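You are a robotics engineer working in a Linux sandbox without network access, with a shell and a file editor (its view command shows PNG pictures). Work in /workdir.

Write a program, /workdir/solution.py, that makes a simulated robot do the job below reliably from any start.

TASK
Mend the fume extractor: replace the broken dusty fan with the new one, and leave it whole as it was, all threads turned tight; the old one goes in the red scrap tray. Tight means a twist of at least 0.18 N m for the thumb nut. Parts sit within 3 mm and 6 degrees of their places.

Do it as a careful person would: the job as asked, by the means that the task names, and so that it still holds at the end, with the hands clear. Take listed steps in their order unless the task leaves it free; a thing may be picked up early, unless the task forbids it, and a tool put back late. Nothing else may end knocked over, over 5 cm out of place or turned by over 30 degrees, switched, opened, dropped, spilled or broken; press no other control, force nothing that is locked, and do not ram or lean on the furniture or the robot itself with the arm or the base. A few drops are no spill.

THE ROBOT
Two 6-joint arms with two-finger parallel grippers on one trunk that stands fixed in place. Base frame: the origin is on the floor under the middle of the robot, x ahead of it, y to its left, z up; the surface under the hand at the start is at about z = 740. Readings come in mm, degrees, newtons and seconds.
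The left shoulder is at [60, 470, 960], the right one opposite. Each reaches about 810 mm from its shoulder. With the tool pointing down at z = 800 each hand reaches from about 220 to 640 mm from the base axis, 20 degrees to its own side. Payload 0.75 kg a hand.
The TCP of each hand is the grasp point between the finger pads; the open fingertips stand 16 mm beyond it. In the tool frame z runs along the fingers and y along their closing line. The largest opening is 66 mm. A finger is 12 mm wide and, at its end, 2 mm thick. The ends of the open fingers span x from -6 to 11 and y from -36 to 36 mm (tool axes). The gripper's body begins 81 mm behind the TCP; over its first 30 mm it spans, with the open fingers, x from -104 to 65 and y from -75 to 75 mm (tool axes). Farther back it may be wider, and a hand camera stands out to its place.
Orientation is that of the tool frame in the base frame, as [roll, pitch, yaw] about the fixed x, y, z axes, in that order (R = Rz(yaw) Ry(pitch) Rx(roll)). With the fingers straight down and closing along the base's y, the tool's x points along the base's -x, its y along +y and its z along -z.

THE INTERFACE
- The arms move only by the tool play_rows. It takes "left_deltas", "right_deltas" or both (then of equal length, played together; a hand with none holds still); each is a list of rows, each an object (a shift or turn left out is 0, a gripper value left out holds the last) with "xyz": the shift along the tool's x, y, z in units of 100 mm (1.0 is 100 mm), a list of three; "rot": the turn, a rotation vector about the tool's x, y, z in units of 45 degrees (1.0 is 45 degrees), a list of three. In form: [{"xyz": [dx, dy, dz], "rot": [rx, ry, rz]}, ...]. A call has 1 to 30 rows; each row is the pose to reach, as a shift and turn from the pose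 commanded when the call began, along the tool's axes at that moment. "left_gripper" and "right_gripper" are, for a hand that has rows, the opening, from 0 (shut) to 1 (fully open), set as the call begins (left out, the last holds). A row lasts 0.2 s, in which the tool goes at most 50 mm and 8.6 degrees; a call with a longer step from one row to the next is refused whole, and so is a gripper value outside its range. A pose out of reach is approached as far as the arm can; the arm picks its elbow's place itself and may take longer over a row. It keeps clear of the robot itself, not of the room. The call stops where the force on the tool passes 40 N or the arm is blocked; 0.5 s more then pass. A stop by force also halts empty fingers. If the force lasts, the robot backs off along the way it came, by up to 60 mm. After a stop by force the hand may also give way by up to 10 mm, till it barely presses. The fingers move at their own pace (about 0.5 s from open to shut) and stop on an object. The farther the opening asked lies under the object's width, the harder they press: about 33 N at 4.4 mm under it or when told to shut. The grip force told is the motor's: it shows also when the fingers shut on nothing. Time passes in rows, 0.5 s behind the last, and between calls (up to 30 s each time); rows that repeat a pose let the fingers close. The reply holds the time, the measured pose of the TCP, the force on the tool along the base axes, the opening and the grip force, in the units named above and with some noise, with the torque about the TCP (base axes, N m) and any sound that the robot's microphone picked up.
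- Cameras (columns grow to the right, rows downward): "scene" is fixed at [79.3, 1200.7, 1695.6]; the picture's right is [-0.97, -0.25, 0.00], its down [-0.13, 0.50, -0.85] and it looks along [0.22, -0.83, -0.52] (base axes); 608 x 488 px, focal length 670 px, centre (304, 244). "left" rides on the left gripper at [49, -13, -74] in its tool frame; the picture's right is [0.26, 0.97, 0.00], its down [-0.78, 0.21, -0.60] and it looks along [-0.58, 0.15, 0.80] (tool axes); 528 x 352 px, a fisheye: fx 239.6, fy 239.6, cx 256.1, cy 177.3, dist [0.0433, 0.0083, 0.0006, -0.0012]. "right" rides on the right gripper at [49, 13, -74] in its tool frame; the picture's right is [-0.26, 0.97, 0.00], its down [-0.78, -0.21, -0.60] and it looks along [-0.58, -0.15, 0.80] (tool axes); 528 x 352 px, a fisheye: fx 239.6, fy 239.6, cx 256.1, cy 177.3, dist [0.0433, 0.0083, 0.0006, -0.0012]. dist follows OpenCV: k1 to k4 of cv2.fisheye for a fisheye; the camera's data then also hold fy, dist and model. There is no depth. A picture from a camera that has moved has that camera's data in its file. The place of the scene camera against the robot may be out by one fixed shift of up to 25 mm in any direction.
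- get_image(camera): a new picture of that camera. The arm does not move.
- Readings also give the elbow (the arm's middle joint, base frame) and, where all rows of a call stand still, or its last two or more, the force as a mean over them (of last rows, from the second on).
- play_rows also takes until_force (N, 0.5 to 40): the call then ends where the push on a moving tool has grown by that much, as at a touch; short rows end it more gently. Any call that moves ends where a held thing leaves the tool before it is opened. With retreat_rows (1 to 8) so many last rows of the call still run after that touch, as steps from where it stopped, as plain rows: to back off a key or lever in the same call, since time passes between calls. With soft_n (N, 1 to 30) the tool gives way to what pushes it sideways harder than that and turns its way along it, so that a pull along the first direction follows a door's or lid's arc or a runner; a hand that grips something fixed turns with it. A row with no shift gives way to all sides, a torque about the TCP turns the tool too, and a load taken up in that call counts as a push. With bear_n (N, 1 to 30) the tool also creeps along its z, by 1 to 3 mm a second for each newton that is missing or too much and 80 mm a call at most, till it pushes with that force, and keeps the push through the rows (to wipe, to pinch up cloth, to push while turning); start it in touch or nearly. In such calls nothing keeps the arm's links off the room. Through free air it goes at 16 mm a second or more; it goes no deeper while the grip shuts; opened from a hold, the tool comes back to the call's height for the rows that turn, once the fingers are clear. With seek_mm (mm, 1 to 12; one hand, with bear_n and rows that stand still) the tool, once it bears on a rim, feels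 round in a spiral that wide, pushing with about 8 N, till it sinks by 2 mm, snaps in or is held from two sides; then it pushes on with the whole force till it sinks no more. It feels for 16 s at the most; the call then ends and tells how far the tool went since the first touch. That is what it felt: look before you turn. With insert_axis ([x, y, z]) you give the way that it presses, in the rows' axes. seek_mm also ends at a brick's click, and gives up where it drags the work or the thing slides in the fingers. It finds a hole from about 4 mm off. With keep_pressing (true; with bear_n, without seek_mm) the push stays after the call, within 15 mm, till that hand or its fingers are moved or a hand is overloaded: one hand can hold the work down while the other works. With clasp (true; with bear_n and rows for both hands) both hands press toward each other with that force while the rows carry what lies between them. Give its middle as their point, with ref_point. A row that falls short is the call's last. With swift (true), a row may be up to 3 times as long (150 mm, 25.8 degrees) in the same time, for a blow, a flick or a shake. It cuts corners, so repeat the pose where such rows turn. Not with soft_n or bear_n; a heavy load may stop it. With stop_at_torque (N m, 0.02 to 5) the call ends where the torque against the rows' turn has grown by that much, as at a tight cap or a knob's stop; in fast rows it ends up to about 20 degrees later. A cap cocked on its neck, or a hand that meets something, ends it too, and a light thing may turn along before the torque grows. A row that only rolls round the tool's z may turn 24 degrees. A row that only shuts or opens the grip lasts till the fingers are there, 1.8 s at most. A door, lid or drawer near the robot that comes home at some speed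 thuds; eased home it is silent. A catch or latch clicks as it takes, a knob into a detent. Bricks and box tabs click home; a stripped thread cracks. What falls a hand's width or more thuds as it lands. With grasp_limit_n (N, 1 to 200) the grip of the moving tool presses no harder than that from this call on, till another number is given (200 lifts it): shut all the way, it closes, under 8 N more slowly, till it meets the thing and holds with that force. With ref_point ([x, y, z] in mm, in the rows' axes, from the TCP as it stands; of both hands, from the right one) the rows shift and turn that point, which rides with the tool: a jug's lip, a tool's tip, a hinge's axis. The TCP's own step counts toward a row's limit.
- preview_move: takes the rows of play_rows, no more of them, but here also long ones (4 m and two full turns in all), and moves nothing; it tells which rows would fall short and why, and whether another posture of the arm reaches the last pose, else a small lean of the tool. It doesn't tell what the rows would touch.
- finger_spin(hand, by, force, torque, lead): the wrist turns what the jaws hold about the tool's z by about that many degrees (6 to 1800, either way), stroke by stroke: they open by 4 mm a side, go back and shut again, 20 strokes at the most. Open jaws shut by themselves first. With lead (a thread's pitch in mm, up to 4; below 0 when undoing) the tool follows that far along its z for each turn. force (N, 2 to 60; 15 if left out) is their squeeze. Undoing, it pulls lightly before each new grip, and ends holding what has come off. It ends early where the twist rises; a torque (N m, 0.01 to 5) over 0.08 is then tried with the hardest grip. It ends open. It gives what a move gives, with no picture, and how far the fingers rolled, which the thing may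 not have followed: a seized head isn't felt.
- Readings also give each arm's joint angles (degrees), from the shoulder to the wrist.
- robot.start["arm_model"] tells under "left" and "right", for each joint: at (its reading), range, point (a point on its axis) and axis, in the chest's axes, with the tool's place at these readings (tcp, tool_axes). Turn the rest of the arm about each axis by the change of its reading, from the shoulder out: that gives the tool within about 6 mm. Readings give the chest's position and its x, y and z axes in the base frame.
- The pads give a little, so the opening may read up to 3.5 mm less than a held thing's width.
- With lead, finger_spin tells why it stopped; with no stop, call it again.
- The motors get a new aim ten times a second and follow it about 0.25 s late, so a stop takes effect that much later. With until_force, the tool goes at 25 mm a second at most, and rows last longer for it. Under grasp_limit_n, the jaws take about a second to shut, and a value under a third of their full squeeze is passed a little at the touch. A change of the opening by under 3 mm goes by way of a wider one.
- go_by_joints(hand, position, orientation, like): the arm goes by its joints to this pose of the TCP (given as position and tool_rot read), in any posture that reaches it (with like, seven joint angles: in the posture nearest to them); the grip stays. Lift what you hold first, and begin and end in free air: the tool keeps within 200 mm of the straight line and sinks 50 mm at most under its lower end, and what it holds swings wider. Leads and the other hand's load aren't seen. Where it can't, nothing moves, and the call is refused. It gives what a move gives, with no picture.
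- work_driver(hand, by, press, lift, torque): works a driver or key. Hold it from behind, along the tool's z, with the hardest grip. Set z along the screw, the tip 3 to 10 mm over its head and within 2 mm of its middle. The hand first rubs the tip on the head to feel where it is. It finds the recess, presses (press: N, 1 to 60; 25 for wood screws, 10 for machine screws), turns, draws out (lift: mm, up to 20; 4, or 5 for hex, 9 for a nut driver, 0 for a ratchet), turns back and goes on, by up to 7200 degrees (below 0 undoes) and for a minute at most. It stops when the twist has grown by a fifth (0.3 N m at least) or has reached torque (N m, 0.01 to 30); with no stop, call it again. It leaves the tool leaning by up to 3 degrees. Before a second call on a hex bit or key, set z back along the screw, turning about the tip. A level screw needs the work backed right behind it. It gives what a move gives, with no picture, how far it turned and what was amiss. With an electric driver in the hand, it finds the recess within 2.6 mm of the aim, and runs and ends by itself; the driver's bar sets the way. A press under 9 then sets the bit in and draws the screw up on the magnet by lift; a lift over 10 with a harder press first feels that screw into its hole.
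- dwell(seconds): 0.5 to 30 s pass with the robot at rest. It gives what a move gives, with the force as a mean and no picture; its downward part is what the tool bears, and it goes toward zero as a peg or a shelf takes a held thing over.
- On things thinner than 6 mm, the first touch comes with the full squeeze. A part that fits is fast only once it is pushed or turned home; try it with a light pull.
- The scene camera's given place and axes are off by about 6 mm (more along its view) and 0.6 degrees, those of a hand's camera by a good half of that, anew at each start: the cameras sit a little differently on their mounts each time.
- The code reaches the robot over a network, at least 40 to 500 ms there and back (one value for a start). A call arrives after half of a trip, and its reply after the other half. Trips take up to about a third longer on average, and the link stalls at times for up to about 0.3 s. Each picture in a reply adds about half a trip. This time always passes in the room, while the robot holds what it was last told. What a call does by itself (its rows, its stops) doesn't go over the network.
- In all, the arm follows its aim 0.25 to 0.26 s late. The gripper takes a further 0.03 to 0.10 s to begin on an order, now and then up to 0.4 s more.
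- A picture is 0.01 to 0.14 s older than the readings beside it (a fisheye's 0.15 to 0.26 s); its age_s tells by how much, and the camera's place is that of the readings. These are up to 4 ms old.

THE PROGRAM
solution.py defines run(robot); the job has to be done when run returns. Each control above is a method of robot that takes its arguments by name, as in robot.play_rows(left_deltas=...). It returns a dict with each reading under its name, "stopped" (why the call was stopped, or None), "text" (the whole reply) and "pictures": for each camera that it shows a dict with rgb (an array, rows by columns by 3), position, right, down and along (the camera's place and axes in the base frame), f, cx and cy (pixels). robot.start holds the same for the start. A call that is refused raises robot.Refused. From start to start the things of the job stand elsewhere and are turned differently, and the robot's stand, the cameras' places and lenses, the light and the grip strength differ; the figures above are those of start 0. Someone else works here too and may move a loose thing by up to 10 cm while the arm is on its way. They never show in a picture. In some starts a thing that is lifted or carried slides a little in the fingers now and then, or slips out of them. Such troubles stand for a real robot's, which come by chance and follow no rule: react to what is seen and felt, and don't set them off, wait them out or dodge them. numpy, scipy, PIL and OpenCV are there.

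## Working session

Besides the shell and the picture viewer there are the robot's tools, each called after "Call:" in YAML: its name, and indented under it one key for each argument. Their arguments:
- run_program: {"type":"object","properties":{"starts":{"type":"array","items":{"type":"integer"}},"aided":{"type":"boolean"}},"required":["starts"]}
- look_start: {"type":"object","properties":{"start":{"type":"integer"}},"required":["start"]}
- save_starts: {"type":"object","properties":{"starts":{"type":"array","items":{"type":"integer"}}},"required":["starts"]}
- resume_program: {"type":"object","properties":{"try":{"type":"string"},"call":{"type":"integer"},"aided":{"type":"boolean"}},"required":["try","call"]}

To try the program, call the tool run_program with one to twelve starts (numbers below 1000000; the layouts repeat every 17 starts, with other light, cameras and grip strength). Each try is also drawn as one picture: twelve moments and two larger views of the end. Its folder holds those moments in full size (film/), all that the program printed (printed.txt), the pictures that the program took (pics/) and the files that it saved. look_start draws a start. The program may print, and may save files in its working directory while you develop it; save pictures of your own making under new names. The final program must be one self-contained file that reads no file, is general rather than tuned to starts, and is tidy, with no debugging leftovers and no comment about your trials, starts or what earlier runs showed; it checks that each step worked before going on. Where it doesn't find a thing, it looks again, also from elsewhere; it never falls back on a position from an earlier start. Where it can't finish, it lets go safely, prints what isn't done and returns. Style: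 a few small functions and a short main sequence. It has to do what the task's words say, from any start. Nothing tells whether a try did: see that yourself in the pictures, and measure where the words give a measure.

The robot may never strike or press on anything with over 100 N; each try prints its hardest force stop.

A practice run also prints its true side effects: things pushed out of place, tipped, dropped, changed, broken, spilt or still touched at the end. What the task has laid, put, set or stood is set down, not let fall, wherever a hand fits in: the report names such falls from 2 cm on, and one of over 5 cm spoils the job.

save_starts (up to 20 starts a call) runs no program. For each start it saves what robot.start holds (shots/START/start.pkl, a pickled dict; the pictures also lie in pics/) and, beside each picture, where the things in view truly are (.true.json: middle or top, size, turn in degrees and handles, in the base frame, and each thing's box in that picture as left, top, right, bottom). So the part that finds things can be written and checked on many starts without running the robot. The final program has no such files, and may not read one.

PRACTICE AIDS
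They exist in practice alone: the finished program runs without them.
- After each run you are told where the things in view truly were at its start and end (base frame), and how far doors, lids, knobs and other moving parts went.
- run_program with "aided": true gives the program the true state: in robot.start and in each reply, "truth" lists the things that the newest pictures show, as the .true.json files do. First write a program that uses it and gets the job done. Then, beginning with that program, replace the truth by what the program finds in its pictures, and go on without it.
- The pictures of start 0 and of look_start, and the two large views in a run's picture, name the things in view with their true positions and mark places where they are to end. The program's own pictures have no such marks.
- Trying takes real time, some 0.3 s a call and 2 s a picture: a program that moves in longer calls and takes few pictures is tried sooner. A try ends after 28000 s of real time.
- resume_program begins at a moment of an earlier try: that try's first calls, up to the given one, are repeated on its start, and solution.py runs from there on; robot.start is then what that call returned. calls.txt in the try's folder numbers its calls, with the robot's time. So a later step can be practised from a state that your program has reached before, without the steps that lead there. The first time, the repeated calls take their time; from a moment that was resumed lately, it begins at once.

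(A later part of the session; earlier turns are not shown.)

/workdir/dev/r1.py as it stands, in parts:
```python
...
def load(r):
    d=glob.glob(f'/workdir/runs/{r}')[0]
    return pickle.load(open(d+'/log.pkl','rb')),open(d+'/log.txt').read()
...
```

```bash
cd /workdir; head -c 28000 src/e_job.py
```

```text
@dataclass(eq=False)
class Thing:
    name: str
    shape: Shape
    seat: np.ndarray = None     # its place in the extractor
    fitted: bool = False        # whether it is there
    pose: np.ndarray = None     # where it was last seen
    lost: bool = False          # whether it has fallen or been missed since
    origin: np.ndarray = None   # where it was last picked up
    grasp: np.ndarray = None    # the tool's pose in its frame, while it is held
    undone: float = 0.0         # of a nut: how many turns it is from tight


class Bench:
    """The arms and what is known of the things on the table."""

    def __init__(self, robot):
        self.right, self.left = Arm(robot, "right"), Arm(robot, "left")
        self.table, self.failures = TABLE, (Trouble, ValueError, robot.Refused)
        self.housing, self.tray = Thing("extractor", SHUT_HOUSING), Thing("scrap tray", TRAY)
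        self.grille, self.filter = Thing("grille", GRILLE, flat(), True), Thing("filter", FILTER, FILTER_SEAT, True)
        self.old_fan, self.new_fan = Thing("old fan", FAN, FAN_SEAT, True), Thing("new fan", NEW_FAN, FAN_SEAT)
        self.drawn = np.zeros(3)    # how far the extractor has been slid from its place
        self.nuts = [Thing("thumb nut", NUT, stud, True) for stud in STUDS]


# Getting about

def mirrored(arm, x, y, z):
    """An upright pose of the right hand, kept off the wall, or its like for the left one."""
    return flat(x, max(y, arm.wall + 110) if arm.hand == "right" else -y, z) @ DOWN


def safe_pose(bench, T, thing=None):
    """The tool's pose, raised till the fingers and what they hold pass over the extractor."""
    lowest = T[2, 3] - (thing.shape.hold + thing.shape.depth if thing else 18)
    return up(T, max(0, bench.table + SHUT_HOUSING.depth + STUD_HEIGHT + 10 - lowest))


def travel(bench, arm, T, within=3):
    """Goes up, across and down to the pose."""
    if apart(arm.pose, T) > 25 or abs(arm.roll_for(T) - arm.roll_for(arm.pose)) > 30:
        for stop in (safe_pose(bench, arm.pose, arm.load), safe_pose(bench, T, arm.load)):
            arm.go(stop, 5, 10 if apart(stop, arm.pose) < 5 else 30)
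    arm.go(T, within, 12)


def viewpoint(arm, place, height, swing=0):
    """An upright pose over the place, or as near to that as the arm gets."""
    T = flat(*place[:3, 3] + [0, 0, height], arm.bearing(place))
    shifts = sorted(product(range(-100, 500, 10), range(0, 100, 20)), key=lambda s: np.hypot(s[0] - 10, 2 * s[1]))
    poses = (flat(y=off_wall) @ T @ flat(-back, yaw=swing) @ DOWN for back, off_wall in shifts)
    return next((pose for pose in poses if arm.reaches(pose)), mirrored(arm, *LOOKOUTS[0]))


def stow(bench, arm):
    arm.go(safe_pose(bench, arm.pose), 5, 10)
    arm.jump(mirrored(arm, 280, -450, 1050))


# Seeing

LOOKOUTS = [(270, -260, 1050), (440, -240, 1050), (440, -470, 1050), (260, -500, 1050), (350, -660, 1050),
            (360, -70, 1050), (240, -20, 1050)]


def look_from(bench, arm, T):
    travel(bench, arm, safe_pose(bench, T), 6)
    return arm.look()


def twins(bench, thing):
    """The poses of the other things that look like this one."""
    return [bench.housing.pose @ other.seat if other.fitted else other.pose
            for other in (bench.old_fan, bench.new_fan, *bench.nuts)
            if other is not thing and other.shape.size == thing.shape.size]


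def sightings(bench, view, thing, places, swing=180, spread=np.inf):
    """The poses at which the view shows the thing, the clearest first, around the places (pose, radius)."""
    spread = np.minimum(spread, thing.shape.spread)
    matches = [match for place in places for match in view.matches(thing.shape, *place, swing, spread)]
    note("  see", thing.name, *[f"{T[:3, 3]} {yaw_of(T):.0f} {tilt_of(T):.0f} {q:.2f};" for T, q in sorted(matches, key=lambda m: -m[1])[:2]])  # DEV
    return [pose for pose, quality in sorted(matches, key=lambda match: -match[1])
            if quality > .45 and all(norm((pose - twin)[:3, 3]) > 20 for twin in twins(bench, thing))]


def adopt(thing, poses):
    """Takes the first of the poses for the thing's. Tells whether there was one."""
    if poses:
        thing.pose = level(poses[0]) if tilt_of(poses[0]) < 4 else poses[0]
    return bool(poses)


def sight(bench, arm, thing, radius=15):
    """Looks for the thing near its last place, from where the hand is. Tells whether it was there."""
    view = arm.look()
    if arm.load:
        (w, h), depth = np.array(arm.load.shape.size) / 2, arm.load.shape.depth
        view.hide(carry(arm.pose @ inv(arm.load.grasp), list(product((-w, w), (-h, h), (0, -depth)))))
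    return adopt(thing, sightings(bench, view, thing, [(thing.pose, radius)], radius * .8, (8, 8, 3, 2, 2, 5)))


def search(bench, arm, thing):
    """Looks for the thing around its last place and then over the whole table, and checks each find from close by."""
    last, housing = thing.pose, bench.housing.pose
    lookouts, aloft = [mirrored(arm, *place) for place in LOOKOUTS], []
    yaw = 0 if last is None else yaw_of(last)
    if last is not None:
        lookouts.sort(key=lambda T: apart(T, last))
        lookouts.insert(0, viewpoint(arm, flat(*last[:2, 3], bench.table), 250))
        if thing.seat is not None and apart(last, housing) < 200:
            aloft = [(flat(*housing[:2, 3], z, yaw), 80)
                     for z in ((housing @ thing.seat)[2, 3], housing[2, 3] + thing.shape.depth)]
    for lookout in lookouts:
        below = flat(*(lookout @ flat(-70))[:2, 3], bench.table + thing.shape.depth, yaw)
        for pose in sightings(bench, look_from(bench, arm, lookout), thing, [(below, 330), *aloft])[:1]:
            if adopt(thing, sightings(bench, look_from(bench, arm, viewpoint(arm, pose, 110)), thing, [(pose, 50)])):
                return
    raise Trouble(f"the {thing.name} was not found")


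def locate(bench, arm, thing):
    """Measures the thing's pose from just above it, after a search if it isn't where it was."""
    if thing.fitted:
        locate(bench, arm, bench.housing)
        thing.pose = bench.housing.pose @ up(thing.seat, thing.undone * THREAD_PITCH)
        return
    for _ in range(3):
        if thing.lost:
            (set_upright if thing in bench.nuts else search)(bench, arm, thing)
        travel(bench, arm, safe_pose(bench, viewpoint(arm, thing.pose, 60)))
        thing.lost = not sight(bench, arm, thing)
        if not thing.lost:
            return
    raise Trouble(f"the {thing.name} was not seen clearly")


def calibrate(bench, arm, thing):
    """Finds the joints' offsets from several views of one level thing."""
    height, seen = thing.pose[2, 3], []

    def misfit(x):
        errors = [inv(flat(*x[6:])) @ arm.chain(q + x[:6])[0] @ in_tool for q, in_tool in seen]
        drift = (arm.chain(seen[0][0] + x[:6])[0] - arm.chain(seen[0][0])[0])[:3, 3]
        return np.r_[.1 * x[:6], .3 * (x[8] - height), .2 * drift,
                     np.ravel([np.r_[2 * E[:3, 3], 5 * np.degrees(rotvec(E[:3, :3]))] for E in errors])]

    for back, aside, rise, swing in ((20, 0, 130, 0), (50, -35, 85, -35), (0, 35, 85, 35),
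                                     (10, 0, 65, 80), (0, 0, 65, -80)):
        place = flat(*thing.pose[:2, 3], height, arm.bearing(thing.pose)) @ flat(-back, aside)
        view = look_from(bench, arm, viewpoint(arm, place, rise, swing))
        for pose in sightings(bench, view, thing, [(level(thing.pose), 50)], 15)[:1]:
            seen.append((arm.q, inv(arm.pose) @ pose))
            guess = np.r_[arm.offsets, pose[:3, 3], yaw_of(pose)]
            result = least_squares(misfit, guess, loss="soft_l1", f_scale=2, max_nfev=15)
            arm.offsets, thing.pose = result.x[:6], flat(*result.x[6:])
            note("calibrate", result.x, result.cost, abs(result.fun[10:]).max())  # DEV
    if len(seen) < 4 or abs(result.fun[10:]).max() > 8:
        raise Trouble(f"the {thing.name} did not stay in view")


def scan_room(bench, arm, lookouts):
    room = room_map([look_from(bench, arm, mirrored(arm, *place)) for place in lookouts], bench.table)
    for nut in bench.nuts:
        if nut.pose is not None:
            room = np.minimum(room, distances(nut.pose) - 35)
    return room * (GRID[..., 1] > arm.wall)


def best_place(bench, thing, room, cost):
    """The cheapest place with room for the thing and for the hand."""
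    need = max(thing.shape.radius, 45)
    cramped = 4 * np.maximum(0, need + 30 - room) + 40 * np.maximum(0, need - room)
    cost = np.where(room > .8 * need, cost + cramped, np.inf)
    if cost.min() == np.inf:
        raise Trouble(f"there is no room for the {thing.name}")
    return flat(*peak(-cost), bench.table + thing.shape.depth)


def parking_place(bench, arm, thing):
    """A place on the arm's own side for the thing, that leaves room for the larger parts still to come."""
    room, out, off = scan_room(bench, arm, LOOKOUTS[:5]), distances(arm.shoulder), distances(bench.housing.pose)
    fine = (out > 215) & (out < 520) & (off > 195) & (GRID[..., 1] > arm.wall + 115)
    ahead = np.roll(room, -15, axis=0)      # The gripper's body stands out to the front.
    cost = off + .5 * out + 3 * np.maximum(0, GRID[..., 1] + 220) + 4 * np.maximum(0, 70 - ahead)
    cost[~fine] = np.inf
    for part in (bench.grille, bench.filter):
        if part.fitted and part.shape.radius > thing.shape.radius:
            room = np.minimum(room, distances(best_place(bench, part, room, cost)) - part.shape.radius - 15)
    return best_place(bench, thing, room, cost)


# Handling

def hold_pose(shape, yaw, lean=0):
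    return flat(0, 0, shape.hold - 10, yaw) @ pitch(-lean) @ flat(z=10) @ DOWN


def hits_housing(bench, T, part):
    """Whether the hand would meet the extractor or its studs at this pose, when it holds a part there."""
    T = inv(bench.housing.pose) @ T
    if apart(part, bench.housing.pose) < 75:
        x, _, z = carry(inv(T), [(*stud[:2, 3], STUD_HEIGHT) for stud in STUDS]).T
        return np.any((abs(x) < 26) & (z < -15) | (z < -58))
    x, y, z = carry(T, HAND).T
    return np.any((abs(x) < 78) & (abs(y) < 68) & (z < 4 + STUD_HEIGHT * (abs(y) < 40)))


def feasible(bench, arm, thing, place, grasp, stretch):
    T = place @ grasp
    return (tilt_of(T) < 41 and all(arm.reaches(pose, stretch) for pose in (T, safe_pose(bench, T, thing)))
            and not hits_housing(bench, T, place))


def plan(bench, arm, thing, goals):
    """The least leaning grasp that serves to take the thing and to put it at one of the goals, and that goal."""
    def cost(place, grasp):
        return arm.roll_for(place @ grasp) ** 2 if feasible(bench, arm, thing, place, grasp, stretch) else np.inf

    for stretch, lean in product((597, 606), range(0, 41, 8)):
        grasps = [hold_pose(thing.shape, *way) for way in product(range(0, 360, thing.shape.grip_step), {lean, -lean})]
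        options = [(start + cost(goal, G), G, goal)
                   for G in grasps if (start := cost(thing.pose, G)) < np.inf for goal in goals]
        total, grasp, goal = min(options, key=lambda option: option[0], default=(np.inf, None, None))
        if total < np.inf:
            note("plan", thing.name, stretch, lean, "roll", arm.roll_for(thing.pose @ grasp), arm.roll_for(goal @ grasp), goal)  # DEV
            return grasp, goal
    raise Trouble(f"the {thing.name} is out of reach")


def close_on(arm, thing, T):
    """Goes down to the pose and shuts the fingers, and checks that the thing is between them."""
    arm.go(T, 1.2, 7)
    note("  grip at", (arm.pose - T)[:3, 3], arm.command - arm.q)  # DEV
    if arm.miss(T) > 3:
        raise Trouble(f"the hand did not get to the {thing.name}")
    arm.grip(0)
    if abs(arm.opening - thing.shape.handle) > 3.5:
        thing.lost = not thing.fitted
        raise Trouble(f"the fingers missed the {thing.name}")
    thing.grasp = inv(thing.pose) @ arm.pose


def lift(bench, arm, thing):
    """Raises the grasped thing, and checks that it came free."""
    start, arm.load, thing.origin, thing.fitted = arm.pose, thing, thing.pose, False
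    arm.move(safe_pose(bench, up(start, 10), thing), 6)
    if arm.stopped or arm.push < -9.5:
        arm.move(start, 6, False)
        let_go(arm)
        thing.fitted = thing.seat is not None and norm((thing.pose - bench.housing.pose @ thing.seat)[:3, 3]) < 12
        raise Trouble(f"the {thing.name} is stuck")


def take(bench, arm, thing, goals):
    """Picks the thing up. Returns the goal that it was grasped for."""
    arm.grip(thing.shape.handle + 16)
    for _ in range(4):
        expected, (grasp, goal) = thing.pose, plan(bench, arm, thing, goals)
        travel(bench, arm, up(thing.pose @ grasp, 35))
        if not sight(bench, arm, thing):
            break
        if apart(thing.pose, expected) < 12:
            close_on(arm, thing, thing.pose @ grasp)
            lift(bench, arm, thing)
            return goal
    raise Trouble(f"the {thing.name} is not where it was")


def feel_load(arm):
    """Measures how the held thing sits in the fingers now."""
    thing, view, best = arm.load, arm.look(), (None, 0)
    shape, pads = HELD_NUT if thing.shape is NUT else thing.shape, thing.grasp @ flat(z=10)
    for shift, angle in product((0, 4, 8), (0, -8, 8, -18, 18)):
        guess = arm.pose @ flat(z=10 + shift) @ pitch(angle) @ inv(pads)
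        best = max(best, view.fit(shape, guess, (4, 1, 2, 1, 4, 4), pivot=pads), key=lambda match: match[1])
        if best[1] > .6:
            break
    if best[1] > .35:
        thing.grasp = inv(best[0]) @ arm.pose
    thing.pose = arm.pose @ inv(thing.grasp)
    note("  held", inv(DOWN) @ inv(thing.grasp), best[1])  # DEV


def check_grasp(bench, arm, seat):
    thing = arm.load
    if tilt_of(seat @ thing.grasp) > 12 and not feasible(bench, arm, thing, seat, thing.grasp, 612):
        raise Trouble(f"the {thing.name} has turned in the fingers")


def lower(bench, arm, seat, entry=4, slack=6):
    """Lowers the load onto its seat, which it meets from entry mm above on. It may rest up to slack mm high."""
    thing = arm.load
    for attempt in range(8):
        aim = seat @ flat(yaw=137 * attempt) @ flat(min(2, .5 * attempt)) @ flat(yaw=-137 * attempt)
        travel(bench, arm, up(aim, entry + 12) @ thing.grasp)
        feel_load(arm)
        check_grasp(bench, arm, seat)
        arm.go(up(aim, entry + 4) @ thing.grasp, slack / 3, 8)
        for height in np.linspace(entry, -3, int(entry / 8) + 2)[1:]:
            arm.move(up(aim, height) @ thing.grasp, 3, False)
            if arm.stopped or (inv(seat) @ arm.pose @ inv(thing.grasp))[2, 3] > max(height, 0) + 4:
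                break
        feel_load(arm)
        error = inv(seat) @ thing.pose
        note("lowered", thing.name, error)  # DEV
        if error[2, 3] < slack and tilt_of(error) < 4 + slack:
            return
        arm.move(up(arm.pose, entry + 12 - error[2, 3]), 5)
        check_grasp(bench, arm, seat)
    raise Trouble(f"the {thing.name} did not go into its place")


def let_go(arm):
    arm.grip(arm.load.shape.handle + 16)
    arm.move(up(arm.pose, 35), 8)


def recheck(bench, arm, base):
    """On the way with a load, looks past it at the base that it is meant for. Tells whether two looks show it moved."""
    first, height = base.pose, safe_pose(bench, up(arm.pose, -300), arm.load)[2, 3]
    x, y = (first - arm.pose)[:2, 3]
    heading = np.degrees(np.arctan2(y, x)) if np.hypot(x, y) > 100 else arm.bearing(first)
    for rise in (10, 60, 110):
        known = base.pose
        spot = flat(*known[:2, 3], height + rise, heading) @ flat(-arm.load.shape.radius - 90)
        poses = [spot @ flat(yaw=side) @ DOWN for side in (90, -90)]
        travel(bench, arm, min(poses, key=lambda T: abs(arm.roll_for(T))), 6)
        if (sight(bench, arm, base) or sight(bench, arm, base, 120)) and apart(base.pose, known) < 14:
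            if apart(base.pose, first) > 14:
                return True
            break
    base.pose = first
    return False


def park(bench, arm, thing, spot):
    """Moves the thing to the spot on the table, and checks it there."""
    lower(bench, arm, take(bench, arm, thing, [spot @ flat(yaw=yaw) for yaw in range(0, 360, 30)]))
    let_go(arm)
    if not sight(bench, arm, thing):
        raise Trouble(f"the {thing.name} is not where it was put")


def put_in(bench, arm, thing, base, seats, entry, slack):
    """Moves the thing to one of the seats in the base, and checks it there."""
    seat = inv(base.pose) @ take(bench, arm, thing, [base.pose @ seat for seat in seats])
    if recheck(bench, arm, base) and base is bench.housing:
        raise Trouble(f"the {base.name} was moved")
    lower(bench, arm, base.pose @ seat, entry, slack)
    let_go(arm)
    seen = sight(bench, arm, thing)
    error = inv(base.pose @ seat) @ thing.pose
    note("placed", thing.name, error)  # DEV
    if not seen or norm(error[:3, 3]) > 2 * slack or tilt_of(error) > 4 + slack:
        raise Trouble(f"the {thing.name} does not sit in its place")


def set_down(bench, arm):
    """Takes the load back to where it came from, or else lowers it till it touches."""
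    thing = arm.load
    with suppress(Trouble):
        feel_load(arm)
        check_grasp(bench, arm, thing.origin)
        return lower(bench, arm, thing.origin, thing.shape.entry)
    if arm.load:
        arm.reset()
        arm.move(up(arm.pose, bench.table - arm.pose[2, 3]), 5, False, until_force=12)
        thing.pose, thing.lost = arm.pose @ inv(thing.grasp), True


def free_hand(bench, arm):
    """Sets down what the hand holds, and draws back."""
    if thing := arm.load:
        set_down(bench, arm)
    arm.grip(thing.shape.handle + 16 if thing else max(arm.opening, FAN.handle + 16))
    arm.go(safe_pose(bench, arm.pose), 5, 10)


def slide(bench, arm, shift):
    """Slides the shut extractor over the table by the grille's knob."""
    housing = bench.housing
    goal = flat(*shift) @ housing.pose
    for _ in range(4):
        if apart(housing.pose, goal) < 8:
            return
        start, grasp = housing.pose, plan(bench, arm, housing, [goal])[0]
        arm.grip(GRILLE.handle + 16)
        travel(bench, arm, up(start @ grasp, 25))
        if sight(bench, arm, housing):
            close_on(arm, housing, housing.pose @ grasp)
            arm.move(up(goal, 2) @ housing.grasp, 5, False)
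            arm.sink()
            housing.pose = level(arm.pose @ inv(housing.grasp))
            bench.drawn += (housing.pose - start)[:3, 3] * [1, 1, 0]
            free_hand(bench, arm)
        locate(bench, arm, housing)
    raise Trouble("the extractor does not slide")


def draw_near(bench, arm):
    """Slides the extractor toward the arm if an upright hand cannot get well to both of its nuts."""
    def stretch(T):
        return max(apart(T @ stud, arm.shoulder) for stud in STUDS)

    def crowding(T):
        return sum(max(0, GRILLE.radius + other.shape.radius - apart(T, other.pose))
                   for other in (bench.tray, bench.new_fan, *bench.nuts) if other.pose is not None and not other.fitted)

    locate(bench, arm, bench.housing)
    pose = bench.housing.pose
    if stretch(pose) > 570:
        shifts = [flat(x, y) for x, y in product(range(-200, 50, 5), repeat=2) if stretch(flat(x, y) @ pose) < 545]
        if not shifts:
            raise Trouble("the extractor is out of reach")
        slide(bench, arm, min(shifts, key=lambda S: norm(S[:2, 3]) + 3 * crowding(S @ pose))[:3, 3])


def put_back(bench, arm):
    locate(bench, arm, bench.housing)
    slide(bench, arm, -bench.drawn)


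# A loose thumb nut

def on_extractor(bench, places):
    x, y = np.moveaxis((places - bench.housing.pose[:2, 3]) @ bench.housing.pose[:2, :2], -1, 0)
    return (abs(x) < 74) & (abs(y) < 62)


def brass_map(bench, views, nut):
    """How clearly two of the views show brass at each place of the table or the grille, but for the other nut."""
    maps = [[view.brass(floor + 8) for view in views] for floor in (bench.table, bench.housing.pose[2, 3])]
    low, high = np.sort(maps, axis=1)[:, -2]
    return np.where(on_extractor(bench, GRID), high, low) * (distances(*twins(bench, nut)) > 18)


def best_rest(views, place, floors):
    """The way of lying, the pose and the score with which a nut near the place fits the views best."""
    guesses = [(shape, flat(*place, floor + shape.depth, yaw)) for shape in NUT_RESTS for floor in floors
               for yaw in range(0, 360, 10 if shape.tilt % 180 else 360)]
    scores = np.array([[view.likeness(*guess) for view in views] for guess in guesses])
    weights = np.maximum(scores.max((0, 2, 3)) - .8, 1e-3)     # A view may be hidden or dazzled.
    scores = np.average(scores, 1, weights)
    k, i, j = np.unravel_index(scores.argmax(), scores.shape)
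    note("  lies", weights, *[f"{r.tilt}: {max(s.max() for s, g in zip(scores, guesses) if g[0] is r):.3f};" for r in NUT_RESTS], flat(i - 10, j - 10) @ guesses[k][1])  # DEV
    shape, pose = guesses[k][0], flat(i - 10, j - 10) @ guesses[k][1]
    if not shape.tilt % 180:
        top = up(pose, NUT.depth - shape.depth)
        shape = NUT_RESTS[-1] if np.median([view.unevenness(top) for view in views]) > .055 else NUT
        note("  uneven", np.array([view.unevenness(top) for view in views]))  # DEV
        pose = up(top, shape.depth - NUT.depth)
    return shape, pose, scores.max()


def examine(bench, arm, nut, place):
    """Looks at the place from three sides. Tells whether the nut is there, and notes how it lies."""
    arm.grip(66)
    for _ in range(2):
        T = flat(*place, bench.table, arm.bearing(flat(*place)))
        views = [look_from(bench, arm, viewpoint(arm, T @ flat(yaw=swing) @ flat(-60), 0, swing))
                 for swing in (-110, 0, 110)]
        brass = brass_map(bench, views, nut) * (distances(T) < 150)
        note("examine", T, brass.max(), peak(brass))  # DEV
        if brass.max() < 10:
            return False
        place = GRID[(distances(flat(*peak(brass))) < 20) & (brass > brass.max() / 2)].mean(0)
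        if apart(T, flat(*place)) < 30:
            top = bench.housing.pose[2, 3]
            floors = [top, top + THREAD_TURNS * THREAD_PITCH] if on_extractor(bench, place) else [bench.table]
            shape, pose, score = best_rest(views, place, floors)
            truths("nut")  # DEV
            if score > .8:
                nut.shape, nut.pose = shape, pose
                return True
    return False


def find_nut(bench, arm, nut):
    """Looks for the nut near its last place and then over the whole table."""
    if examine(bench, arm, nut, nut.pose[:2, 3]):
        return
    locate(bench, arm, bench.housing)
    views = [look_from(bench, arm, mirrored(arm, *place)) for place in LOOKOUTS]
    by_bare_table = cv2.dilate(room_map(views, bench.table), np.ones((25, 25))) > 0
    brass = brass_map(bench, views, nut) * (by_bare_table | on_extractor(bench, GRID))
    for _ in range(3):
        if brass.max() > 10 and examine(bench, arm, nut, peak(brass)):
            return
        brass *= distances(flat(*peak(brass))) > 40
    raise Trouble("a thumb nut was not found")


def find_bay(bench, arm):
    """A place on the table that faces a side to which the hand can lean far over."""
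    def clearance(bay):
        below_hand = carry(bay, [(0, 0, 0), (55, 0, 0), (110, 0, 0)])[:, :2]
        return min(map_coordinates(room, (below_hand - GRID[0, 0]).T / 4, order=0) + [15, 0, 0])

    room, out = scan_room(bench, arm, LOOKOUTS[:5]), distances(arm.shoulder)
    places = GRID[((room > 35) & (out > 260) & (out < 500))][::7]
    bays = [flat(*place, bench.table, arm.bearing(flat(*place)) + side)
            for place in places for side in (-90, -65, -40, 40, 65, 90)]
    for bay in sorted(bays, key=clearance, reverse=True):
        if all(arm.reaches(up(bay, height) @ hold_pose(NUT, yaw, lean))
               for height in (15, 120) for yaw, lean in ((0, -40), (180, 40), (0, 0))):
            note("bay", bay, clearance(bay))  # DEV
            return bay
    raise Trouble("there is no room to stand a thumb nut up")


def set_upright(bench, arm, nut):
    """Finds the nut and stands it up: the hand takes it leaning one way and sets it down leaning the other."""
    find_nut(bench, arm, nut)
    bay = find_bay(bench, arm) if nut.shape.tilt else None
    for _ in range(8):
        if not nut.shape.tilt:
            return
        if nut.shape.tilt == 180:
            nut.pose = flat(*nut.pose[:3, 3], yaw_of(bay))
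        ready = apart(nut.pose, bay) < 25 and abs(wrap(yaw_of(nut.pose) - yaw_of(bay))) < 15
        goal = bay @ flat(yaw=180) @ tipped(-min(80, nut.shape.tilt)) if ready else bay
        goal = up(goal, bench.table - carry(goal, np.vstack(nut.shape.bodies))[:, 2].min())
        note("upright", nut.shape.tilt, ready, bay)  # DEV
        take(bench, arm, nut, [goal])
        travel(bench, arm, up(goal, 10) @ nut.grasp, 2)
        arm.move(up(goal, -1) @ nut.grasp, 3, False)
        tell(arm, "  set")  # DEV
        nut.pose = goal
        let_go(arm)
        find_nut(bench, arm, nut)
    raise Trouble("a thumb nut does not stand upright")


# The threads

SWEEP = 158     # the wrist's roll to either side


def nut_grasp(bench, arm, nut, roll):
    """The tool's pose on a nut that sits on its stud, with the wrist at this roll."""
    height = (bench.housing.pose @ nut.seat)[2, 3] + THREAD_PITCH * np.clip(nut.undone, 0, THREAD_TURNS)
    return flat(*nut.pose[:2, 3], height) @ hold_pose(NUT, arm.bearing(nut.pose) - roll)


def reach_nut(bench, arm, nut):
    draw_near(bench, arm)
    nut.pose = bench.housing.pose @ up(nut.seat, THREAD_PITCH * max(0, nut.undone))
    arm.grip(NUT.handle + 16)
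    travel(bench, arm, up(nut_grasp(bench, arm, nut, 0), 10))


def stroke(bench, arm, nut, start, angle, **options):
    """Takes the nut anew, with the wrist's roll at start, and turns it by the angle."""
    arm.grip(NUT.handle + 16)
    arm.go(up(nut_grasp(bench, arm, nut, arm.roll_for(arm.pose)), 10), 3, 8)
    arm.spin(start - arm.roll_for(arm.pose))
    if not sight(bench, arm, nut, 8):
        raise Trouble("a thumb nut is not where it was")
    close_on(arm, nut, nut_grasp(bench, arm, nut, start))
    if angle > 0:
        arm.sink()
    arm.spin(angle, **options)
    nut.undone -= (arm.roll_for(arm.pose) - start) / 360
    note("stroke", nut.undone, arm.twist, arm.stopped, arm.pose[:3, 3], arm.command - arm.q)  # DEV


def nut_height(bench, nut):
    return (nut.pose - bench.housing.pose @ nut.seat)[2, 3]


def unscrew(bench, arm, nut):
    """Turns the nut till it has risen off its thread."""
    reach_nut(bench, arm, nut)
    while nut.undone < THREAD_TURNS + 1 or nut_height(bench, nut) < 2.2:
        if nut.undone > 2 * THREAD_TURNS:
            raise Trouble("a thumb nut does not come off")
        stroke(bench, arm, nut, SWEEP, -2 * SWEEP)
    nut.undone = THREAD_TURNS
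    free_hand(bench, arm)


def firm_up(bench, arm, nut):
    """Turns the nut on in small steps. Tells whether it stood the twist, beyond the wrist's own friction."""
    arm.grip(NUT.handle + 16)
    arm.spin(6, 3)
    friction, twists = max(arm.twist, 0), [0, 0]
    stroke(bench, arm, nut, -25, 2)
    for _ in range(12):
        arm.spin(4, 2)
        twists.append(arm.twist - friction)
        note("firm", friction, np.array(twists))  # DEV
        if min(twists[-2:]) > .33 or min(twists[-3:]) > .22:
            return True
    return False


def tighten(bench, arm, nut):
    """Turns the nut down till it sits on the grille and stands the twist."""
    reach_nut(bench, arm, nut)
    for _ in range(2 * THREAD_TURNS):
        stroke(bench, arm, nut, -SWEEP, 2 * SWEEP, rate=23 if nut.undone > 1.4 else 12, stop_at_torque=.25)
        if arm.stopped and firm_up(bench, arm, nut):
            note("tight", nut.undone, nut_height(bench, nut))  # DEV
            if nut_height(bench, nut) < 4 and nut.undone < 1.5:
                nut.undone = 0
                return free_hand(b
```

```bash
cd /workdir; tail -c +28001 src/e_job.py
```

```text
ench, arm)
            stroke(bench, arm, nut, SWEEP, -2 * SWEEP)
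    raise Trouble("a thumb nut does not come tight")


# The job

def survey(bench, arm):
    stow(bench, bench.left)
    arm.jump(mirrored(arm, *LOOKOUTS[0]))
    arm.wall = arm.look().table_end()
    note("wall", arm.wall)  # DEV
    search(bench, arm, bench.housing)
    bench.housing.pose[2, 3] = TABLE + SHUT_HOUSING.depth
    calibrate(bench, arm, bench.housing)
    bench.table = bench.housing.pose[2, 3] - SHUT_HOUSING.depth
    search(bench, arm, bench.new_fan)
    search(bench, arm, bench.tray)


def set_aside(bench, arm, thing):
    """Lays a part on a free place of the table."""
    locate(bench, arm, thing)
    park(bench, arm, thing, parking_place(bench, arm, thing))
    if thing is bench.grille:
        bench.housing.shape = OPEN_HOUSING


def take_off(bench, arm, nut):
    if nut.fitted:
        unscrew(bench, arm, nut)
    set_aside(bench, arm, nut)


def scrap(bench, arm, fan):
    """Brings the fan to the tray, by way of the table if neither hand reaches both the extractor and the tray."""
    tray, left = bench.tray, bench.left

    def stretch(arm):
        return max(apart(thing.pose, arm.shoulder) for thing in (fan, tray))

    stow(bench, left)
    locate(bench, arm, fan)
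    if min(stretch(arm), stretch(left)) > (640 if apart(fan.pose, bench.housing.pose) < 75 else 690):
        out = distances(arm.shoulder)
        onward = np.minimum(*(np.maximum(distances(a.shoulder), apart(tray.pose, a.shoulder)) for a in (arm, left)))
        cost = np.where((out > 215) & (out < 630), 3 * np.maximum(out + 30, onward), np.inf)
        note("relay")  # DEV
        park(bench, arm, fan, best_place(bench, fan, scan_room(bench, arm, LOOKOUTS[:2] + LOOKOUTS[5:]), cost))
    if stretch(arm) > max(610, stretch(left) + 20):
        stow(bench, arm)
        arm = left
        calibrate(bench, arm, fan)
    search(bench, arm, tray)
    put_in(bench, arm, fan, tray, [flat(z=-1, yaw=yaw) for yaw in range(0, 360, 90)], 4, 6)
    stow(bench, left)


def fit(bench, arm, thing):
    """Puts a part into its place in the extractor."""
    locate(bench, arm, thing)
    if thing is bench.grille and apart(thing.pose, bench.housing.pose) < 130:
        set_aside(bench, arm, thing)    # It would hide the extractor.
    if thing in bench.nuts:
        draw_near(bench, arm)
    else:
        locate(bench, arm, bench.housing)
    seats = [thing.seat @ flat(0, 0, thing.undone * THREAD_PITCH, yaw) for yaw in range(0, 360, thing.shape.seat_step)]
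    try:
        plan(bench, arm, thing, [bench.housing.pose @ seat for seat in seats])
    except Trouble:
        set_aside(bench, arm, thing)    # No one grasp serves both where it lies and at its seat.
    put_in(bench, arm, thing, bench.housing, seats, thing.shape.entry, 2.2)
    thing.fitted = True
    if thing is bench.grille:
        bench.housing.shape = SHUT_HOUSING


def persist(bench, step, *things):
    """Runs a step; after trouble, frees the hands and runs it anew."""
    for attempt in range(6):
        try:
            for arm in (bench.right, bench.left) if attempt else ():
                arm.reset()
                free_hand(bench, arm)
            return step(bench, bench.right, *things)
        except bench.failures as trouble:
            note("TROUBLE", trouble)  # DEV
            last = trouble
    raise last


def give_up(bench):
    """Lowers what a hand still holds till it touches, and lets go."""
    for arm in bench.left, bench.right:
        with suppress(*bench.failures):
            free_hand(bench, arm)


def run(robot):
    bench = Bench(robot)
    steps = [("find the parts", survey),
             *[("take off a thumb nut", take_off, nut) for nut in bench.nuts],
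             *[(f"take off the {part.name}", set_aside, part) for part in (bench.grille, bench.filter)],
             ("put the old fan in the tray", scrap, bench.old_fan),
             *[(f"fit the {part.name}", fit, part) for part in (bench.new_fan, bench.filter, bench.grille)],
             *[(f"{step.__name__} a thumb nut", step, nut) for nut in bench.nuts for step in (fit, tighten)],
             ("leave the extractor in its place", put_back),
             ("draw the hand back", stow)]
    for done, (name, *step) in enumerate(steps):
        note("STEP", name)  # DEV
        try:
            persist(bench, *step)
        except bench.failures as trouble:
            give_up(bench)
            print(f"Could not {name}: {trouble}. Not done: {'; '.join(todo for todo, *_ in steps[done:])}.")
            return
    print("The extractor is mended.")
```

```bash
cd /workdir; cat src/b_parts.py; cat src/a_geo.py; python3 - <<'E'
import pickle
st,C=pickle.load(open('runs/032_start62/calls.pkl','rb'))
for t in st['truth']: print(t)
for i in (138,141,142,143,144):
    n,r=C[i]; print(i+1,n,r.get('text'))
    for t in r.get('truth',[]):
        if any(k in t['name'] for k in('nut','housing','grille')): print('   ',t)
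E
```

```text
# An edge model has one row a point: place, outward normal, tangent, sign of the step in tone going
# outward (0: either), and whether it shows only toward the camera (1), only away (-1) or always (0).

def line(a, b, out, sign, n, side=0):
    a, b = np.array(a, float), np.array(b, float)
    rest = np.r_[out, (b - a) / norm(b - a), sign, side]
    return np.c_[a + np.outer((np.arange(n) + .5) / n, b - a), np.tile(rest, (n, 1))]


def box(w, h, sign, x=0, y=0, z=0, side=0, step=4):
    rows = []
    for s in (1, -1):
        u, v = x + s * w / 2, y + s * h / 2
        rows.append(line((x - w / 2, v, z), (x + w / 2, v, z), (0, s, 0), sign, max(1, w // step), side))
        rows.append(line((u, y - h / 2, z), (u, y + h / 2, z), (s, 0, 0), sign, max(1, h // step), side))
    return np.vstack(rows)


def ring(r, sign, n, x=0, y=0, z=0, side=0):
    a = np.arange(n) * 2 * np.pi / n
    c, s, o = np.cos(a), np.sin(a), np.zeros(n)
    return np.c_[x + r * c, y + r * s, z + o, c, s, o, -s, c, o, o + sign, o + side]


def cylinder(r, *heights):
    return np.vstack([ring(r, 0, int(4 * r), z=z)[:, :3] for z in heights])


def outline(bodies, eye):
    """The edge model of the outline of two convex bodies, as seen from the eye."""
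    def seen(points):
        return points @ across / (1 - points @ eye / (eye @ eye))[:, None]

    across, rows = null_space([eye]), []
    hulls = [ConvexHull(seen(body)) for body in bodies]
    for body, hull, other in zip(bodies, hulls, hulls[::-1]):
        own = np.vstack([line(a, b, across @ out, -1, 1 + int(norm(b - a) / 2))
                         for (a, b), out in zip(body[hull.simplices], hull.equations[:, :2])])
        rows.append(own[(seen(own[:, :3]) @ other.equations[:, :2].T + other.equations[:, 2]).max(1) > .5])
    return np.vstack(rows)


@dataclass(eq=False)
class Shape:
    """A kind of part. Its frame lies in the middle of its broad upper face."""
    edges: np.ndarray
    size: tuple = (0, 0)            # of that face
    depth: float = 0.0              # from that face down to the underside
    period: int = 0                 # the turn after which it looks the same (0: round)
    handle: float = 0.0             # width of what the fingers take it by
    hold: float = 0.0               # height of the TCP over the face when it is held
    entry: float = 0.0              # height over its seat at which it enters the extractor
    grip_step: int = 15             # the turn between two ways to take it
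    seat_step: int = 360            # the turn between two ways to put it in
    tone: tuple = (.33, .33, .33)   # weights of red, green and blue that bring its edges out
    colour: tuple = (1, 1, 1)       # weights whose sum is above 0 near its middle
    shiny: bool = False             # whether only the ratio of its colours can be trusted
    spread: tuple = (15, 15, 10, 5, 5, 5)   # how far a first guess at its pose may be corrected
    bodies: tuple = ()              # of a nut: the points of its disc and of its boss
    holes: tuple = ()               # of a nut: edge models that show by their brightness alone
    tilt: float = 0.0               # of a nut: how far its top is tipped over toward x

    @property
    def radius(self):
        return norm(self.size) / 2 if self.period else self.size[0] / 2

    def edges_from(self, eye):
        if self.bodies:
            return outline(self.bodies, eye)
        return self.edges[((eye - self.edges[:, :3]) * self.edges[:, 3:6]).sum(1) * self.edges[:, 10] >= 0]

    def grey(self, rgb):
        return (70 * np.log(rgb + 8) if self.shiny else rgb) @ np.float32(self.tone)


SLOTS = [box(4, 32, 1, x, y) for x in range(-45, 46, 9) for y in (-32, 32)]
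CORNER_HOLES = [ring(2.2, 1, 6, x, y) for x in (-35, 35) for y in (-35, 35)]
GRILLE = Shape(np.vstack([box(142, 122, 0), *SLOTS]), (142, 122), 4, 180, handle=23, hold=20, entry=21)
FILTER = Shape(np.vstack([box(104, 104, -1, side=-1), box(91, 37, 1, y=27), box(91, 37, 1, y=-27)]),
               (104, 104), 10.5, 180, handle=12, hold=18, entry=24.5, grip_step=180)
FAN = Shape(np.vstack([box(80, 80, 0, step=3), ring(37.5, 1, 48), *CORNER_HOLES, ring(16.5, -1, 32, z=12),
                       ring(13, 1, 32, z=12)]), (80, 80), 25, 90, handle=33, hold=18, entry=28, seat_step=90)
NEW_FAN = replace(FAN, colour=(-.68, 1, -.68))
NUT = Shape(ring(12.45, -1, 48), (26, 26), 15, 0, handle=24.5, hold=6, entry=10.5, seat_step=30, tone=(0, 1, -1),
            colour=(.5, .5, -1.7), shiny=True, spread=(15, 15, 1, 1, 1, 5),
            bodies=(cylinder(12.47, 0, -9.3), cylinder(6.3, -9.3, -15)))
HELD_NUT = replace(NUT, holes=(ring(2.8, 1, 20),))
TRAY = Shape(np.vstack([box(150, 130, -1, side=-1), box(150, 130, -1, z=-30, side=1)]),
             (150, 130), 30, 180, tone=(1, -1, 0), colour=(1, -1.6, 0), spread=(15, 15, .02, .02, .02, 5))
# The extractor's frame is that of the grille in its place, also while it is open.
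SHUT_HOUSING = replace(GRILLE, depth=81.5)
OPEN_HOUSING = replace(SHUT_HOUSING, tone=(-1, 0, 1), colour=(-1.35, 0, 1),
                       edges=np.vstack([box(142, 122, -1, z=-4.8), box(106, 106, 1, z=-4.8)]))
FILTER_SEAT, FAN_SEAT, STUDS = flat(z=-18.8), flat(z=-43), [flat(x, 0, 15.2) for x in (62, -62)]
STUD_HEIGHT, THREAD_TURNS, THREAD_PITCH = 17, 6, 1.0


def tipped(angle):
    """A nut's turn about the middle of its disc."""
    return flat(z=-4.65) @ pitch(angle) @ flat(z=4.65)


def lying_nut(tilt):
    bodies = tuple(carry(tipped(tilt), body) for body in NUT.bodies)
    depth = -np.vstack(bodies)[:, 2].min()
    return replace(NUT, bodies=bodies, tilt=tilt, depth=depth, hold=max(NUT.hold, 20.5 - depth), grip_step=180,
                   spread=(15, 15, .02, 1, 1, 5))


# A nut can rest upright, on the edges of its boss and its disc, on its rim, or upside down.
NUT_RESTS = [NUT, lying_nut(43), lying_nut(90), replace(lying_nut(180), grip_step=15)]


def fingers(opening):
    rows = []
    for s in (1, -1):
        def at(x, y, z):
            return x, s * (opening / 2 + y), z
        rows += [line(at(-3.5, .58, 10), at(-20.1, 5.22, -35), (0, -s, 0), 1, 20),
                 line(at(-2.4, .1, 15.9), at(3.6, -.1, 16.1), (0, -s, 0), 1, 6),
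                 line(at(9, 3.61, 13), at(13.25, 12.63, -8), (1, 0, 0), 1, 16)]
    return Shape(np.vstack(rows))


FINGER_HULLS = ([(-3.5, 0, 16), (4, 0, 16), (9, 3, 16), (15, 17, -18), (-20, 5, -35), (-36, 8, -76), (0, 25, -76)],
                [(15, 14, -16), (16, 31, -20), (20, 42, -38), (0, 80, -76), (-36, 20, -76)])
# Points on the underside of the gripper's body, on its camera, the wrist and the fingers' backs, in the tool's frame.
HAND = np.array([(x, y, -81) for x in np.linspace(-104, 65, 5) for y in (-38, 0, 38)]
                + [(x, y, -81) for x in (-36, 23) for y in (-75, 75)]
                + [(x, y, -58) for x in (45, 85) for y in (-30, 30)] + list(cylinder(55, -230)[::20])
                + [(x, y * (26 + .45 * h), 16 - h) for x in (-10, 10) for y in (-1, 1) for h in (0, 30, 60)])

"""Replaces the fan of a fume extractor, guided by the hand cameras."""
from contextlib import suppress
from dataclasses import dataclass, replace
from itertools import product

import cv2
import numpy as np
from numpy.linalg import inv, norm
from scipy.linalg import null_space
from scipy.ndimage import map_coordinates, median_filter
from scipy.optimize import least_squares
from scipy.spatial import ConvexHull
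from scipy.spatial.transform import Rotation

TABLE = 740.0
DOWN = np.diag([-1.0, 1, -1, 1])


class Trouble(Exception):
    """A step did not work."""


# Poses are 4 x 4 matrices, in mm; angles are in degrees.

def frame(R, p):
    T = np.eye(4)
    T[:3, :3], T[:3, 3] = R, p
    return T


def turn(radians):
    return cv2.Rodrigues(np.asarray(radians, float))[0]


def rotvec(R):
    return Rotation.from_matrix(R).as_rotvec()


def flat(x=0.0, y=0.0, z=0.0, yaw=0.0):
    return frame(turn([0, 0, np.radians(yaw)]), [x, y, z])


def pitch(angle):
    return frame(turn([0, np.radians(angle), 0]), 0)


def carry(T, points):
    return np.asarray(points, float) @ T[:3, :3].T + T[:3, 3]


def up(T, height):
    return flat(z=height) @ T


def yaw_of(T):
    return np.degrees(np.arctan2(T[1, 0] - T[0, 1], T[0, 0] + T[1, 1]))


def tilt_of(T):
    return np.degrees(np.arccos(min(1, abs(T[2, 2]))))


def angle_of(T):
    return np.degrees(norm(rotvec(T[:3, :3])))


def level(T):
    return flat(*T[:3, 3], yaw_of(T))


def wrap(angle, period=360):
    return (angle + period / 2) % period - period / 2


def apart(A, B):
    return norm(A[:2, 3] - B[:2, 3])

{'name': 'extractor housing', 'centre': [396.0, -158.0, 789.0], 'size': [142.0, 122.0, 98.0], 'yaw': -117.0, 'tilt': 0, 'foot_top_z': [740.0, 838.0]}
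{'name': 'new fan', 'centre': [320.0, -370.0, 758.0], 'size': [80.0, 80.0, 37.0], 'yaw': -52.0, 'tilt': 0, 'foot_top_z': [740.0, 777.0]}
{'name': 'carbon filter', 'centre': [396.0, -158.0, 805.0], 'size': [104.0, 104.0, 24.0], 'yaw': -117.0, 'tilt': 0, 'foot_top_z': [793.0, 816.0]}
{'name': 'extractor grille', 'centre': [396.0, -158.0, 828.0], 'size': [142.0, 122.0, 21.0], 'yaw': -117.0, 'tilt': 0, 'foot_top_z': [818.0, 839.0]}
{'name': 'thumb nut', 'centre': [424.0, -103.0, 829.0], 'size': [26.0, 25.0, 15.0], 'yaw': -117.0, 'tilt': 0, 'foot_top_z': [822.0, 837.0]}
{'name': 'thumb nut', 'centre': [368.0, -213.0, 829.0], 'size': [26.0, 25.0, 15.0], 'yaw': -117.0, 'tilt': 0, 'foot_top_z': [822.0, 837.0]}
{'name': 'scrap', 'top': [412.0, 91.0, 744.0], 'size': [144.0, 124.0], 'yaw': -95.0}
{'name': 'red scrap tray', 'centre': [412.0, 91.0, 755.0], 'size': [150.0, 130.0, 30.0], 'yaw': -95.0, 'tilt': 0, 'foot_top_z': [740.0, 770.0]}
{'name': 'green plug', 'centre': [434.0, 346.0, 746.0], 'size': [12.0, 12.0, 52.0], 'yaw': -90.0, 'tilt': 90, 'foot_top_z': [739.0, 753.0]}
139 get_image taken
    {'name': 'extractor housing', 'centre': [397.0, -157.0, 789.0], 'size': [142.0, 122.0, 98.0], 'yaw': -117.0, 'tilt': 0, 'foot_top_z': [740.0, 838.0]}
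    {'name': 'extractor grille', 'centre': [397.0, -157.0, 828.0], 'size': [142.0, 122.0, 21.0], 'yaw': -117.0, 'tilt': 0, 'foot_top_z': [818.0, 839.0]}
    {'name': 'thumb nut', 'centre': [425.0, -102.0, 835.0], 'size': [26.0, 25.0, 15.0], 'yaw': -117.0, 'tilt': 0, 'foot_top_z': [828.0, 843.0]}
    {'name': 'thumb nut', 'centre': [369.0, -213.0, 829.0], 'size': [26.0, 25.0, 15.0], 'yaw': -117.0, 'tilt': 0, 'foot_top_z': [822.0, 837.0]}
142 play_rows time_s: 227.7
left_position: [278.6, 450.2, 1053.6]
left_tool_rot: [-179.9, 0.9, 179.9]
left_force: [0.6, 1.0, -0.7]
left_mean force: [0.02, 0.11, 0.23]
left_wrist_torque: [0.0, 0.01, -0.01]
left_gripper_width: 65.9
left_gripper_force: 0.0
left_joint angles: [5.3, -27.1, 0.0, 117.3, 0.0, 89.0, 5.1]
left_elbow: [-21.9, 478.4, 1257.9]
right_position: [423.4, -102.6, 848.7]
right_tool_rot: [179.2, 0.0, -129.6]
right_force: [0.4, 1.1, -0.5]
right_mean force: [0.36, 0.69, -0.12]
right_wrist_torque: [0.08, -0.12, 0.05]
right_gripper_width: 24.8
right_gripper_force: 31.9
right_joint angles: [45.0, 39.3, 0.0, 71.4, 0.9, 69.4, -5.7]
right_elbow: [227.0, -303.6, 1153.8]
right joints allow a turn about the tool's z of: [180.0, -170.0]
chest position: [0.0, -0.1, 959.7]
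chest axes: [[1.0, 0.0, 0.0], [0.0, 1.0, 0.0], [0.0, 0.0, 1.0]]
    {'name': 'extractor housing', 'centre': [397.0, -157.0, 789.0], 'size': [142.0, 122.0, 98.0], 'yaw': -117.0, 'tilt': 0, 'foot_top_z': [740.0, 838.0]}
    {'name': 'extractor grille', 'centre': [397.0, -157.0, 828.0], 'size': [142.0, 122.0, 21.0], 'yaw': -117.0, 'tilt': 0, 'foot_top_z': [818.0, 839.0]}
    {'name': 'thumb nut', 'centre': [425.0, -102.0, 836.0], 'size': [26.0, 25.0, 15.0], 'yaw': -118.0, 'tilt': 0, 'foot_top_z': [828.0, 843.0]}
    {'name': 'thumb nut', 'centre': [369.0, -213.0, 829.0], 'size': [26.0, 25.0, 15.0], 'yaw': -117.0, 'tilt': 0, 'foot_top_z': [822.0, 837.0]}
143 play_rows time_s: 229.3
left_position: [278.6, 450.2, 1053.6]
left_tool_rot: [-179.9, 0.9, 179.9]
left_force: [-0.5, -0.4, 0.1]
left_wrist_torque: [0.03, -0.01, -0.01]
left_gripper_width: 65.9
left_gripper_force: 0.1
left_joint angles: [5.3, -27.1, 0.0, 117.3, 0.0, 89.0, 5.1]
left_elbow: [-21.9, 478.4, 1257.9]
right_position: [423.1, -102.6, 860.0]
right_tool_rot: [179.1, -1.1, -129.5]
right_force: [0.1, -0.2, -1.7]
right_wrist_torque: [0.07, -0.07, 0.02]
right_gripper_width: 24.8
right_gripper_force: 31.8
right_joint angles: [45.0, 39.2, 0.0, 69.2, 0.9, 72.7, -5.7]
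right_elbow: [224.3, -304.1, 1156.4]
right joints allow a turn about the tool's z of: [180.0, -170.0]
chest position: [0.0, -0.1, 959.7]
chest axes: [[1.0, 0.0, 0.0], [0.0, 1.0, 0.0], [0.0, 0.0, 1.0]]
    {'name': 'extractor housing', 'centre': [397.0, -157.0, 789.0], 'size': [142.0, 122.0, 98.0], 'yaw': -117.0, 'tilt': 0, 'foot_top_z': [740.0, 838.0]}
    {'name': 'extractor grille', 'centre': [397.0, -157.0, 828.0], 'size': [142.0, 122.0, 21.0], 'yaw': -117.0, 'tilt': 0, 'foot_top_z': [818.0, 839.0]}
    {'name': 'thumb nut', 'centre': [424.0, -102.0, 847.0], 'size': [26.0, 25.0, 15.0], 'yaw': -118.0, 'tilt': 1, 'foot_top_z': [839.0, 855.0]}
    {'name': 'thumb nut', 'centre': [369.0, -213.0, 829.0], 'size': [26.0, 25.0, 15.0], 'yaw': -117.0, 'tilt': 0, 'foot_top_z': [822.0, 837.0]}
144 play_rows time_s: 233.4
left_position: [278.6, 450.1, 1053.6]
left_tool_rot: [-179.9, 0.9, 179.9]
left_force: [0.3, 0.3, -0.3]
left_wrist_torque: [-0.02, -0.04, -0.01]
left_gripper_width: 65.9
left_gripper_force: 0.2
left_joint angles: [5.3, -27.1, 0.0, 117.3, 0.0, 89.0, 5.1]
left_elbow: [-21.9, 478.4, 1257.9]
right_position: [268.9, -527.9, 870.6]
right_tool_rot: [179.4, 0.7, 165.8]
right_force: [3.5, -0.9, -2.2]
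right_wrist_torque: [-0.04, -0.1, 0.02]
right_gripper_width: 24.0
right_gripper_force: 32.1
right_joint angles: [-16.0, -13.7, 0.0, 144.3, 0.8, 48.8, -2.4]
right_elbow: [47.4, -466.2, 1264.6]
right joints allow a turn about the tool's z of: [170.0, -170.0]
chest position: [0.0, -0.1, 959.7]
chest axes: [[1.0, 0.0, 0.0], [0.0, 1.0, 0.0], [0.0, 0.0, 1.0]]
    {'name': 'extractor housing', 'centre': [362.0, -278.0, 789.0], 'size': [142.0, 122.0, 98.0], 'yaw': -147.0, 'tilt': 0, 'foot_top_z': [740.0, 838.0]}
    {'name': 'extractor grille', 'centre': [362.0, -278.0, 828.0], 'size': [142.0, 122.0, 21.0], 'yaw': -147.0, 'tilt': 0, 'foot_top_z': [818.0, 839.0]}
    {'name': 'thumb nut', 'centre': [273.0, -529.0, 858.0], 'size': [26.0, 25.0, 15.0], 'yaw': 168.0, 'tilt': 9, 'foot_top_z': [849.0, 868.0]}
    {'name': 'thumb nut', 'centre': [310.0, -312.0, 829.0], 'size': [26.0, 25.0, 15.0], 'yaw': -147.0, 'tilt': 0, 'foot_top_z': [822.0, 837.0]}
145 play_rows time_s: 235.8
left_position: [278.6, 450.2, 1053.6]
left_tool_rot: [-179.9, 0.9, 179.9]
left_force: [0.1, 0.2, 0.2]
left_wrist_torque: [0.03, -0.02, 0.01]
left_gripper_width: 65.9
left_gripper_force: 0.2
left_joint angles: [5.3, -27.1, 0.0, 117.3, 0.0, 89.0, 5.1]
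left_elbow: [-21.9, 478.4, 1257.9]
right_position: [269.0, -528.6, 776.6]
right_tool_rot: [179.6, 0.6, 165.9]
right_force: [1.3, -0.3, 1.6]
right_wrist_torque: [0.03, 0.12, 0.02]
right_gripper_width: 24.0
right_gripper_force: 31.5
right_joint angles: [-16.0, 6.7, 0.0, 149.6, 1.0, 23.2, -2.9]
right_elbow: [151.8, -495.1, 1250.9]
right joints allow a turn about the tool's z of: [150.0, -160.0]
chest position: [0.0, -0.1, 959.7]
chest axes: [[1.0, 0.0, 0.0], [0.0, 1.0, 0.0], [0.0, 0.0, 1.0]]
    {'name': 'extractor housing', 'centre': [362.0, -278.0, 789.0], 'size': [142.0, 122.0, 98.0], 'yaw': -147.0, 'tilt': 0, 'foot_top_z': [740.0, 838.0]}
    {'name': 'extractor grille', 'centre': [362.0, -278.0, 828.0], 'size': [142.0, 122.0, 21.0], 'yaw': -147.0, 'tilt': 0, 'foot_top_z': [818.0, 839.0]}
    {'name': 'thumb nut', 'centre': [273.0, -529.0, 764.0], 'size': [26.0, 25.0, 15.0], 'yaw': 168.0, 'tilt': 9, 'foot_top_z': [755.0, 774.0]}
    {'name': 'thumb nut', 'centre': [310.0, -312.0, 829.0], 'size': [26.0, 25.0, 15.0], 'yaw': -147.0, 'tilt': 0, 'foot_top_z': [822.0, 837.0]}
```

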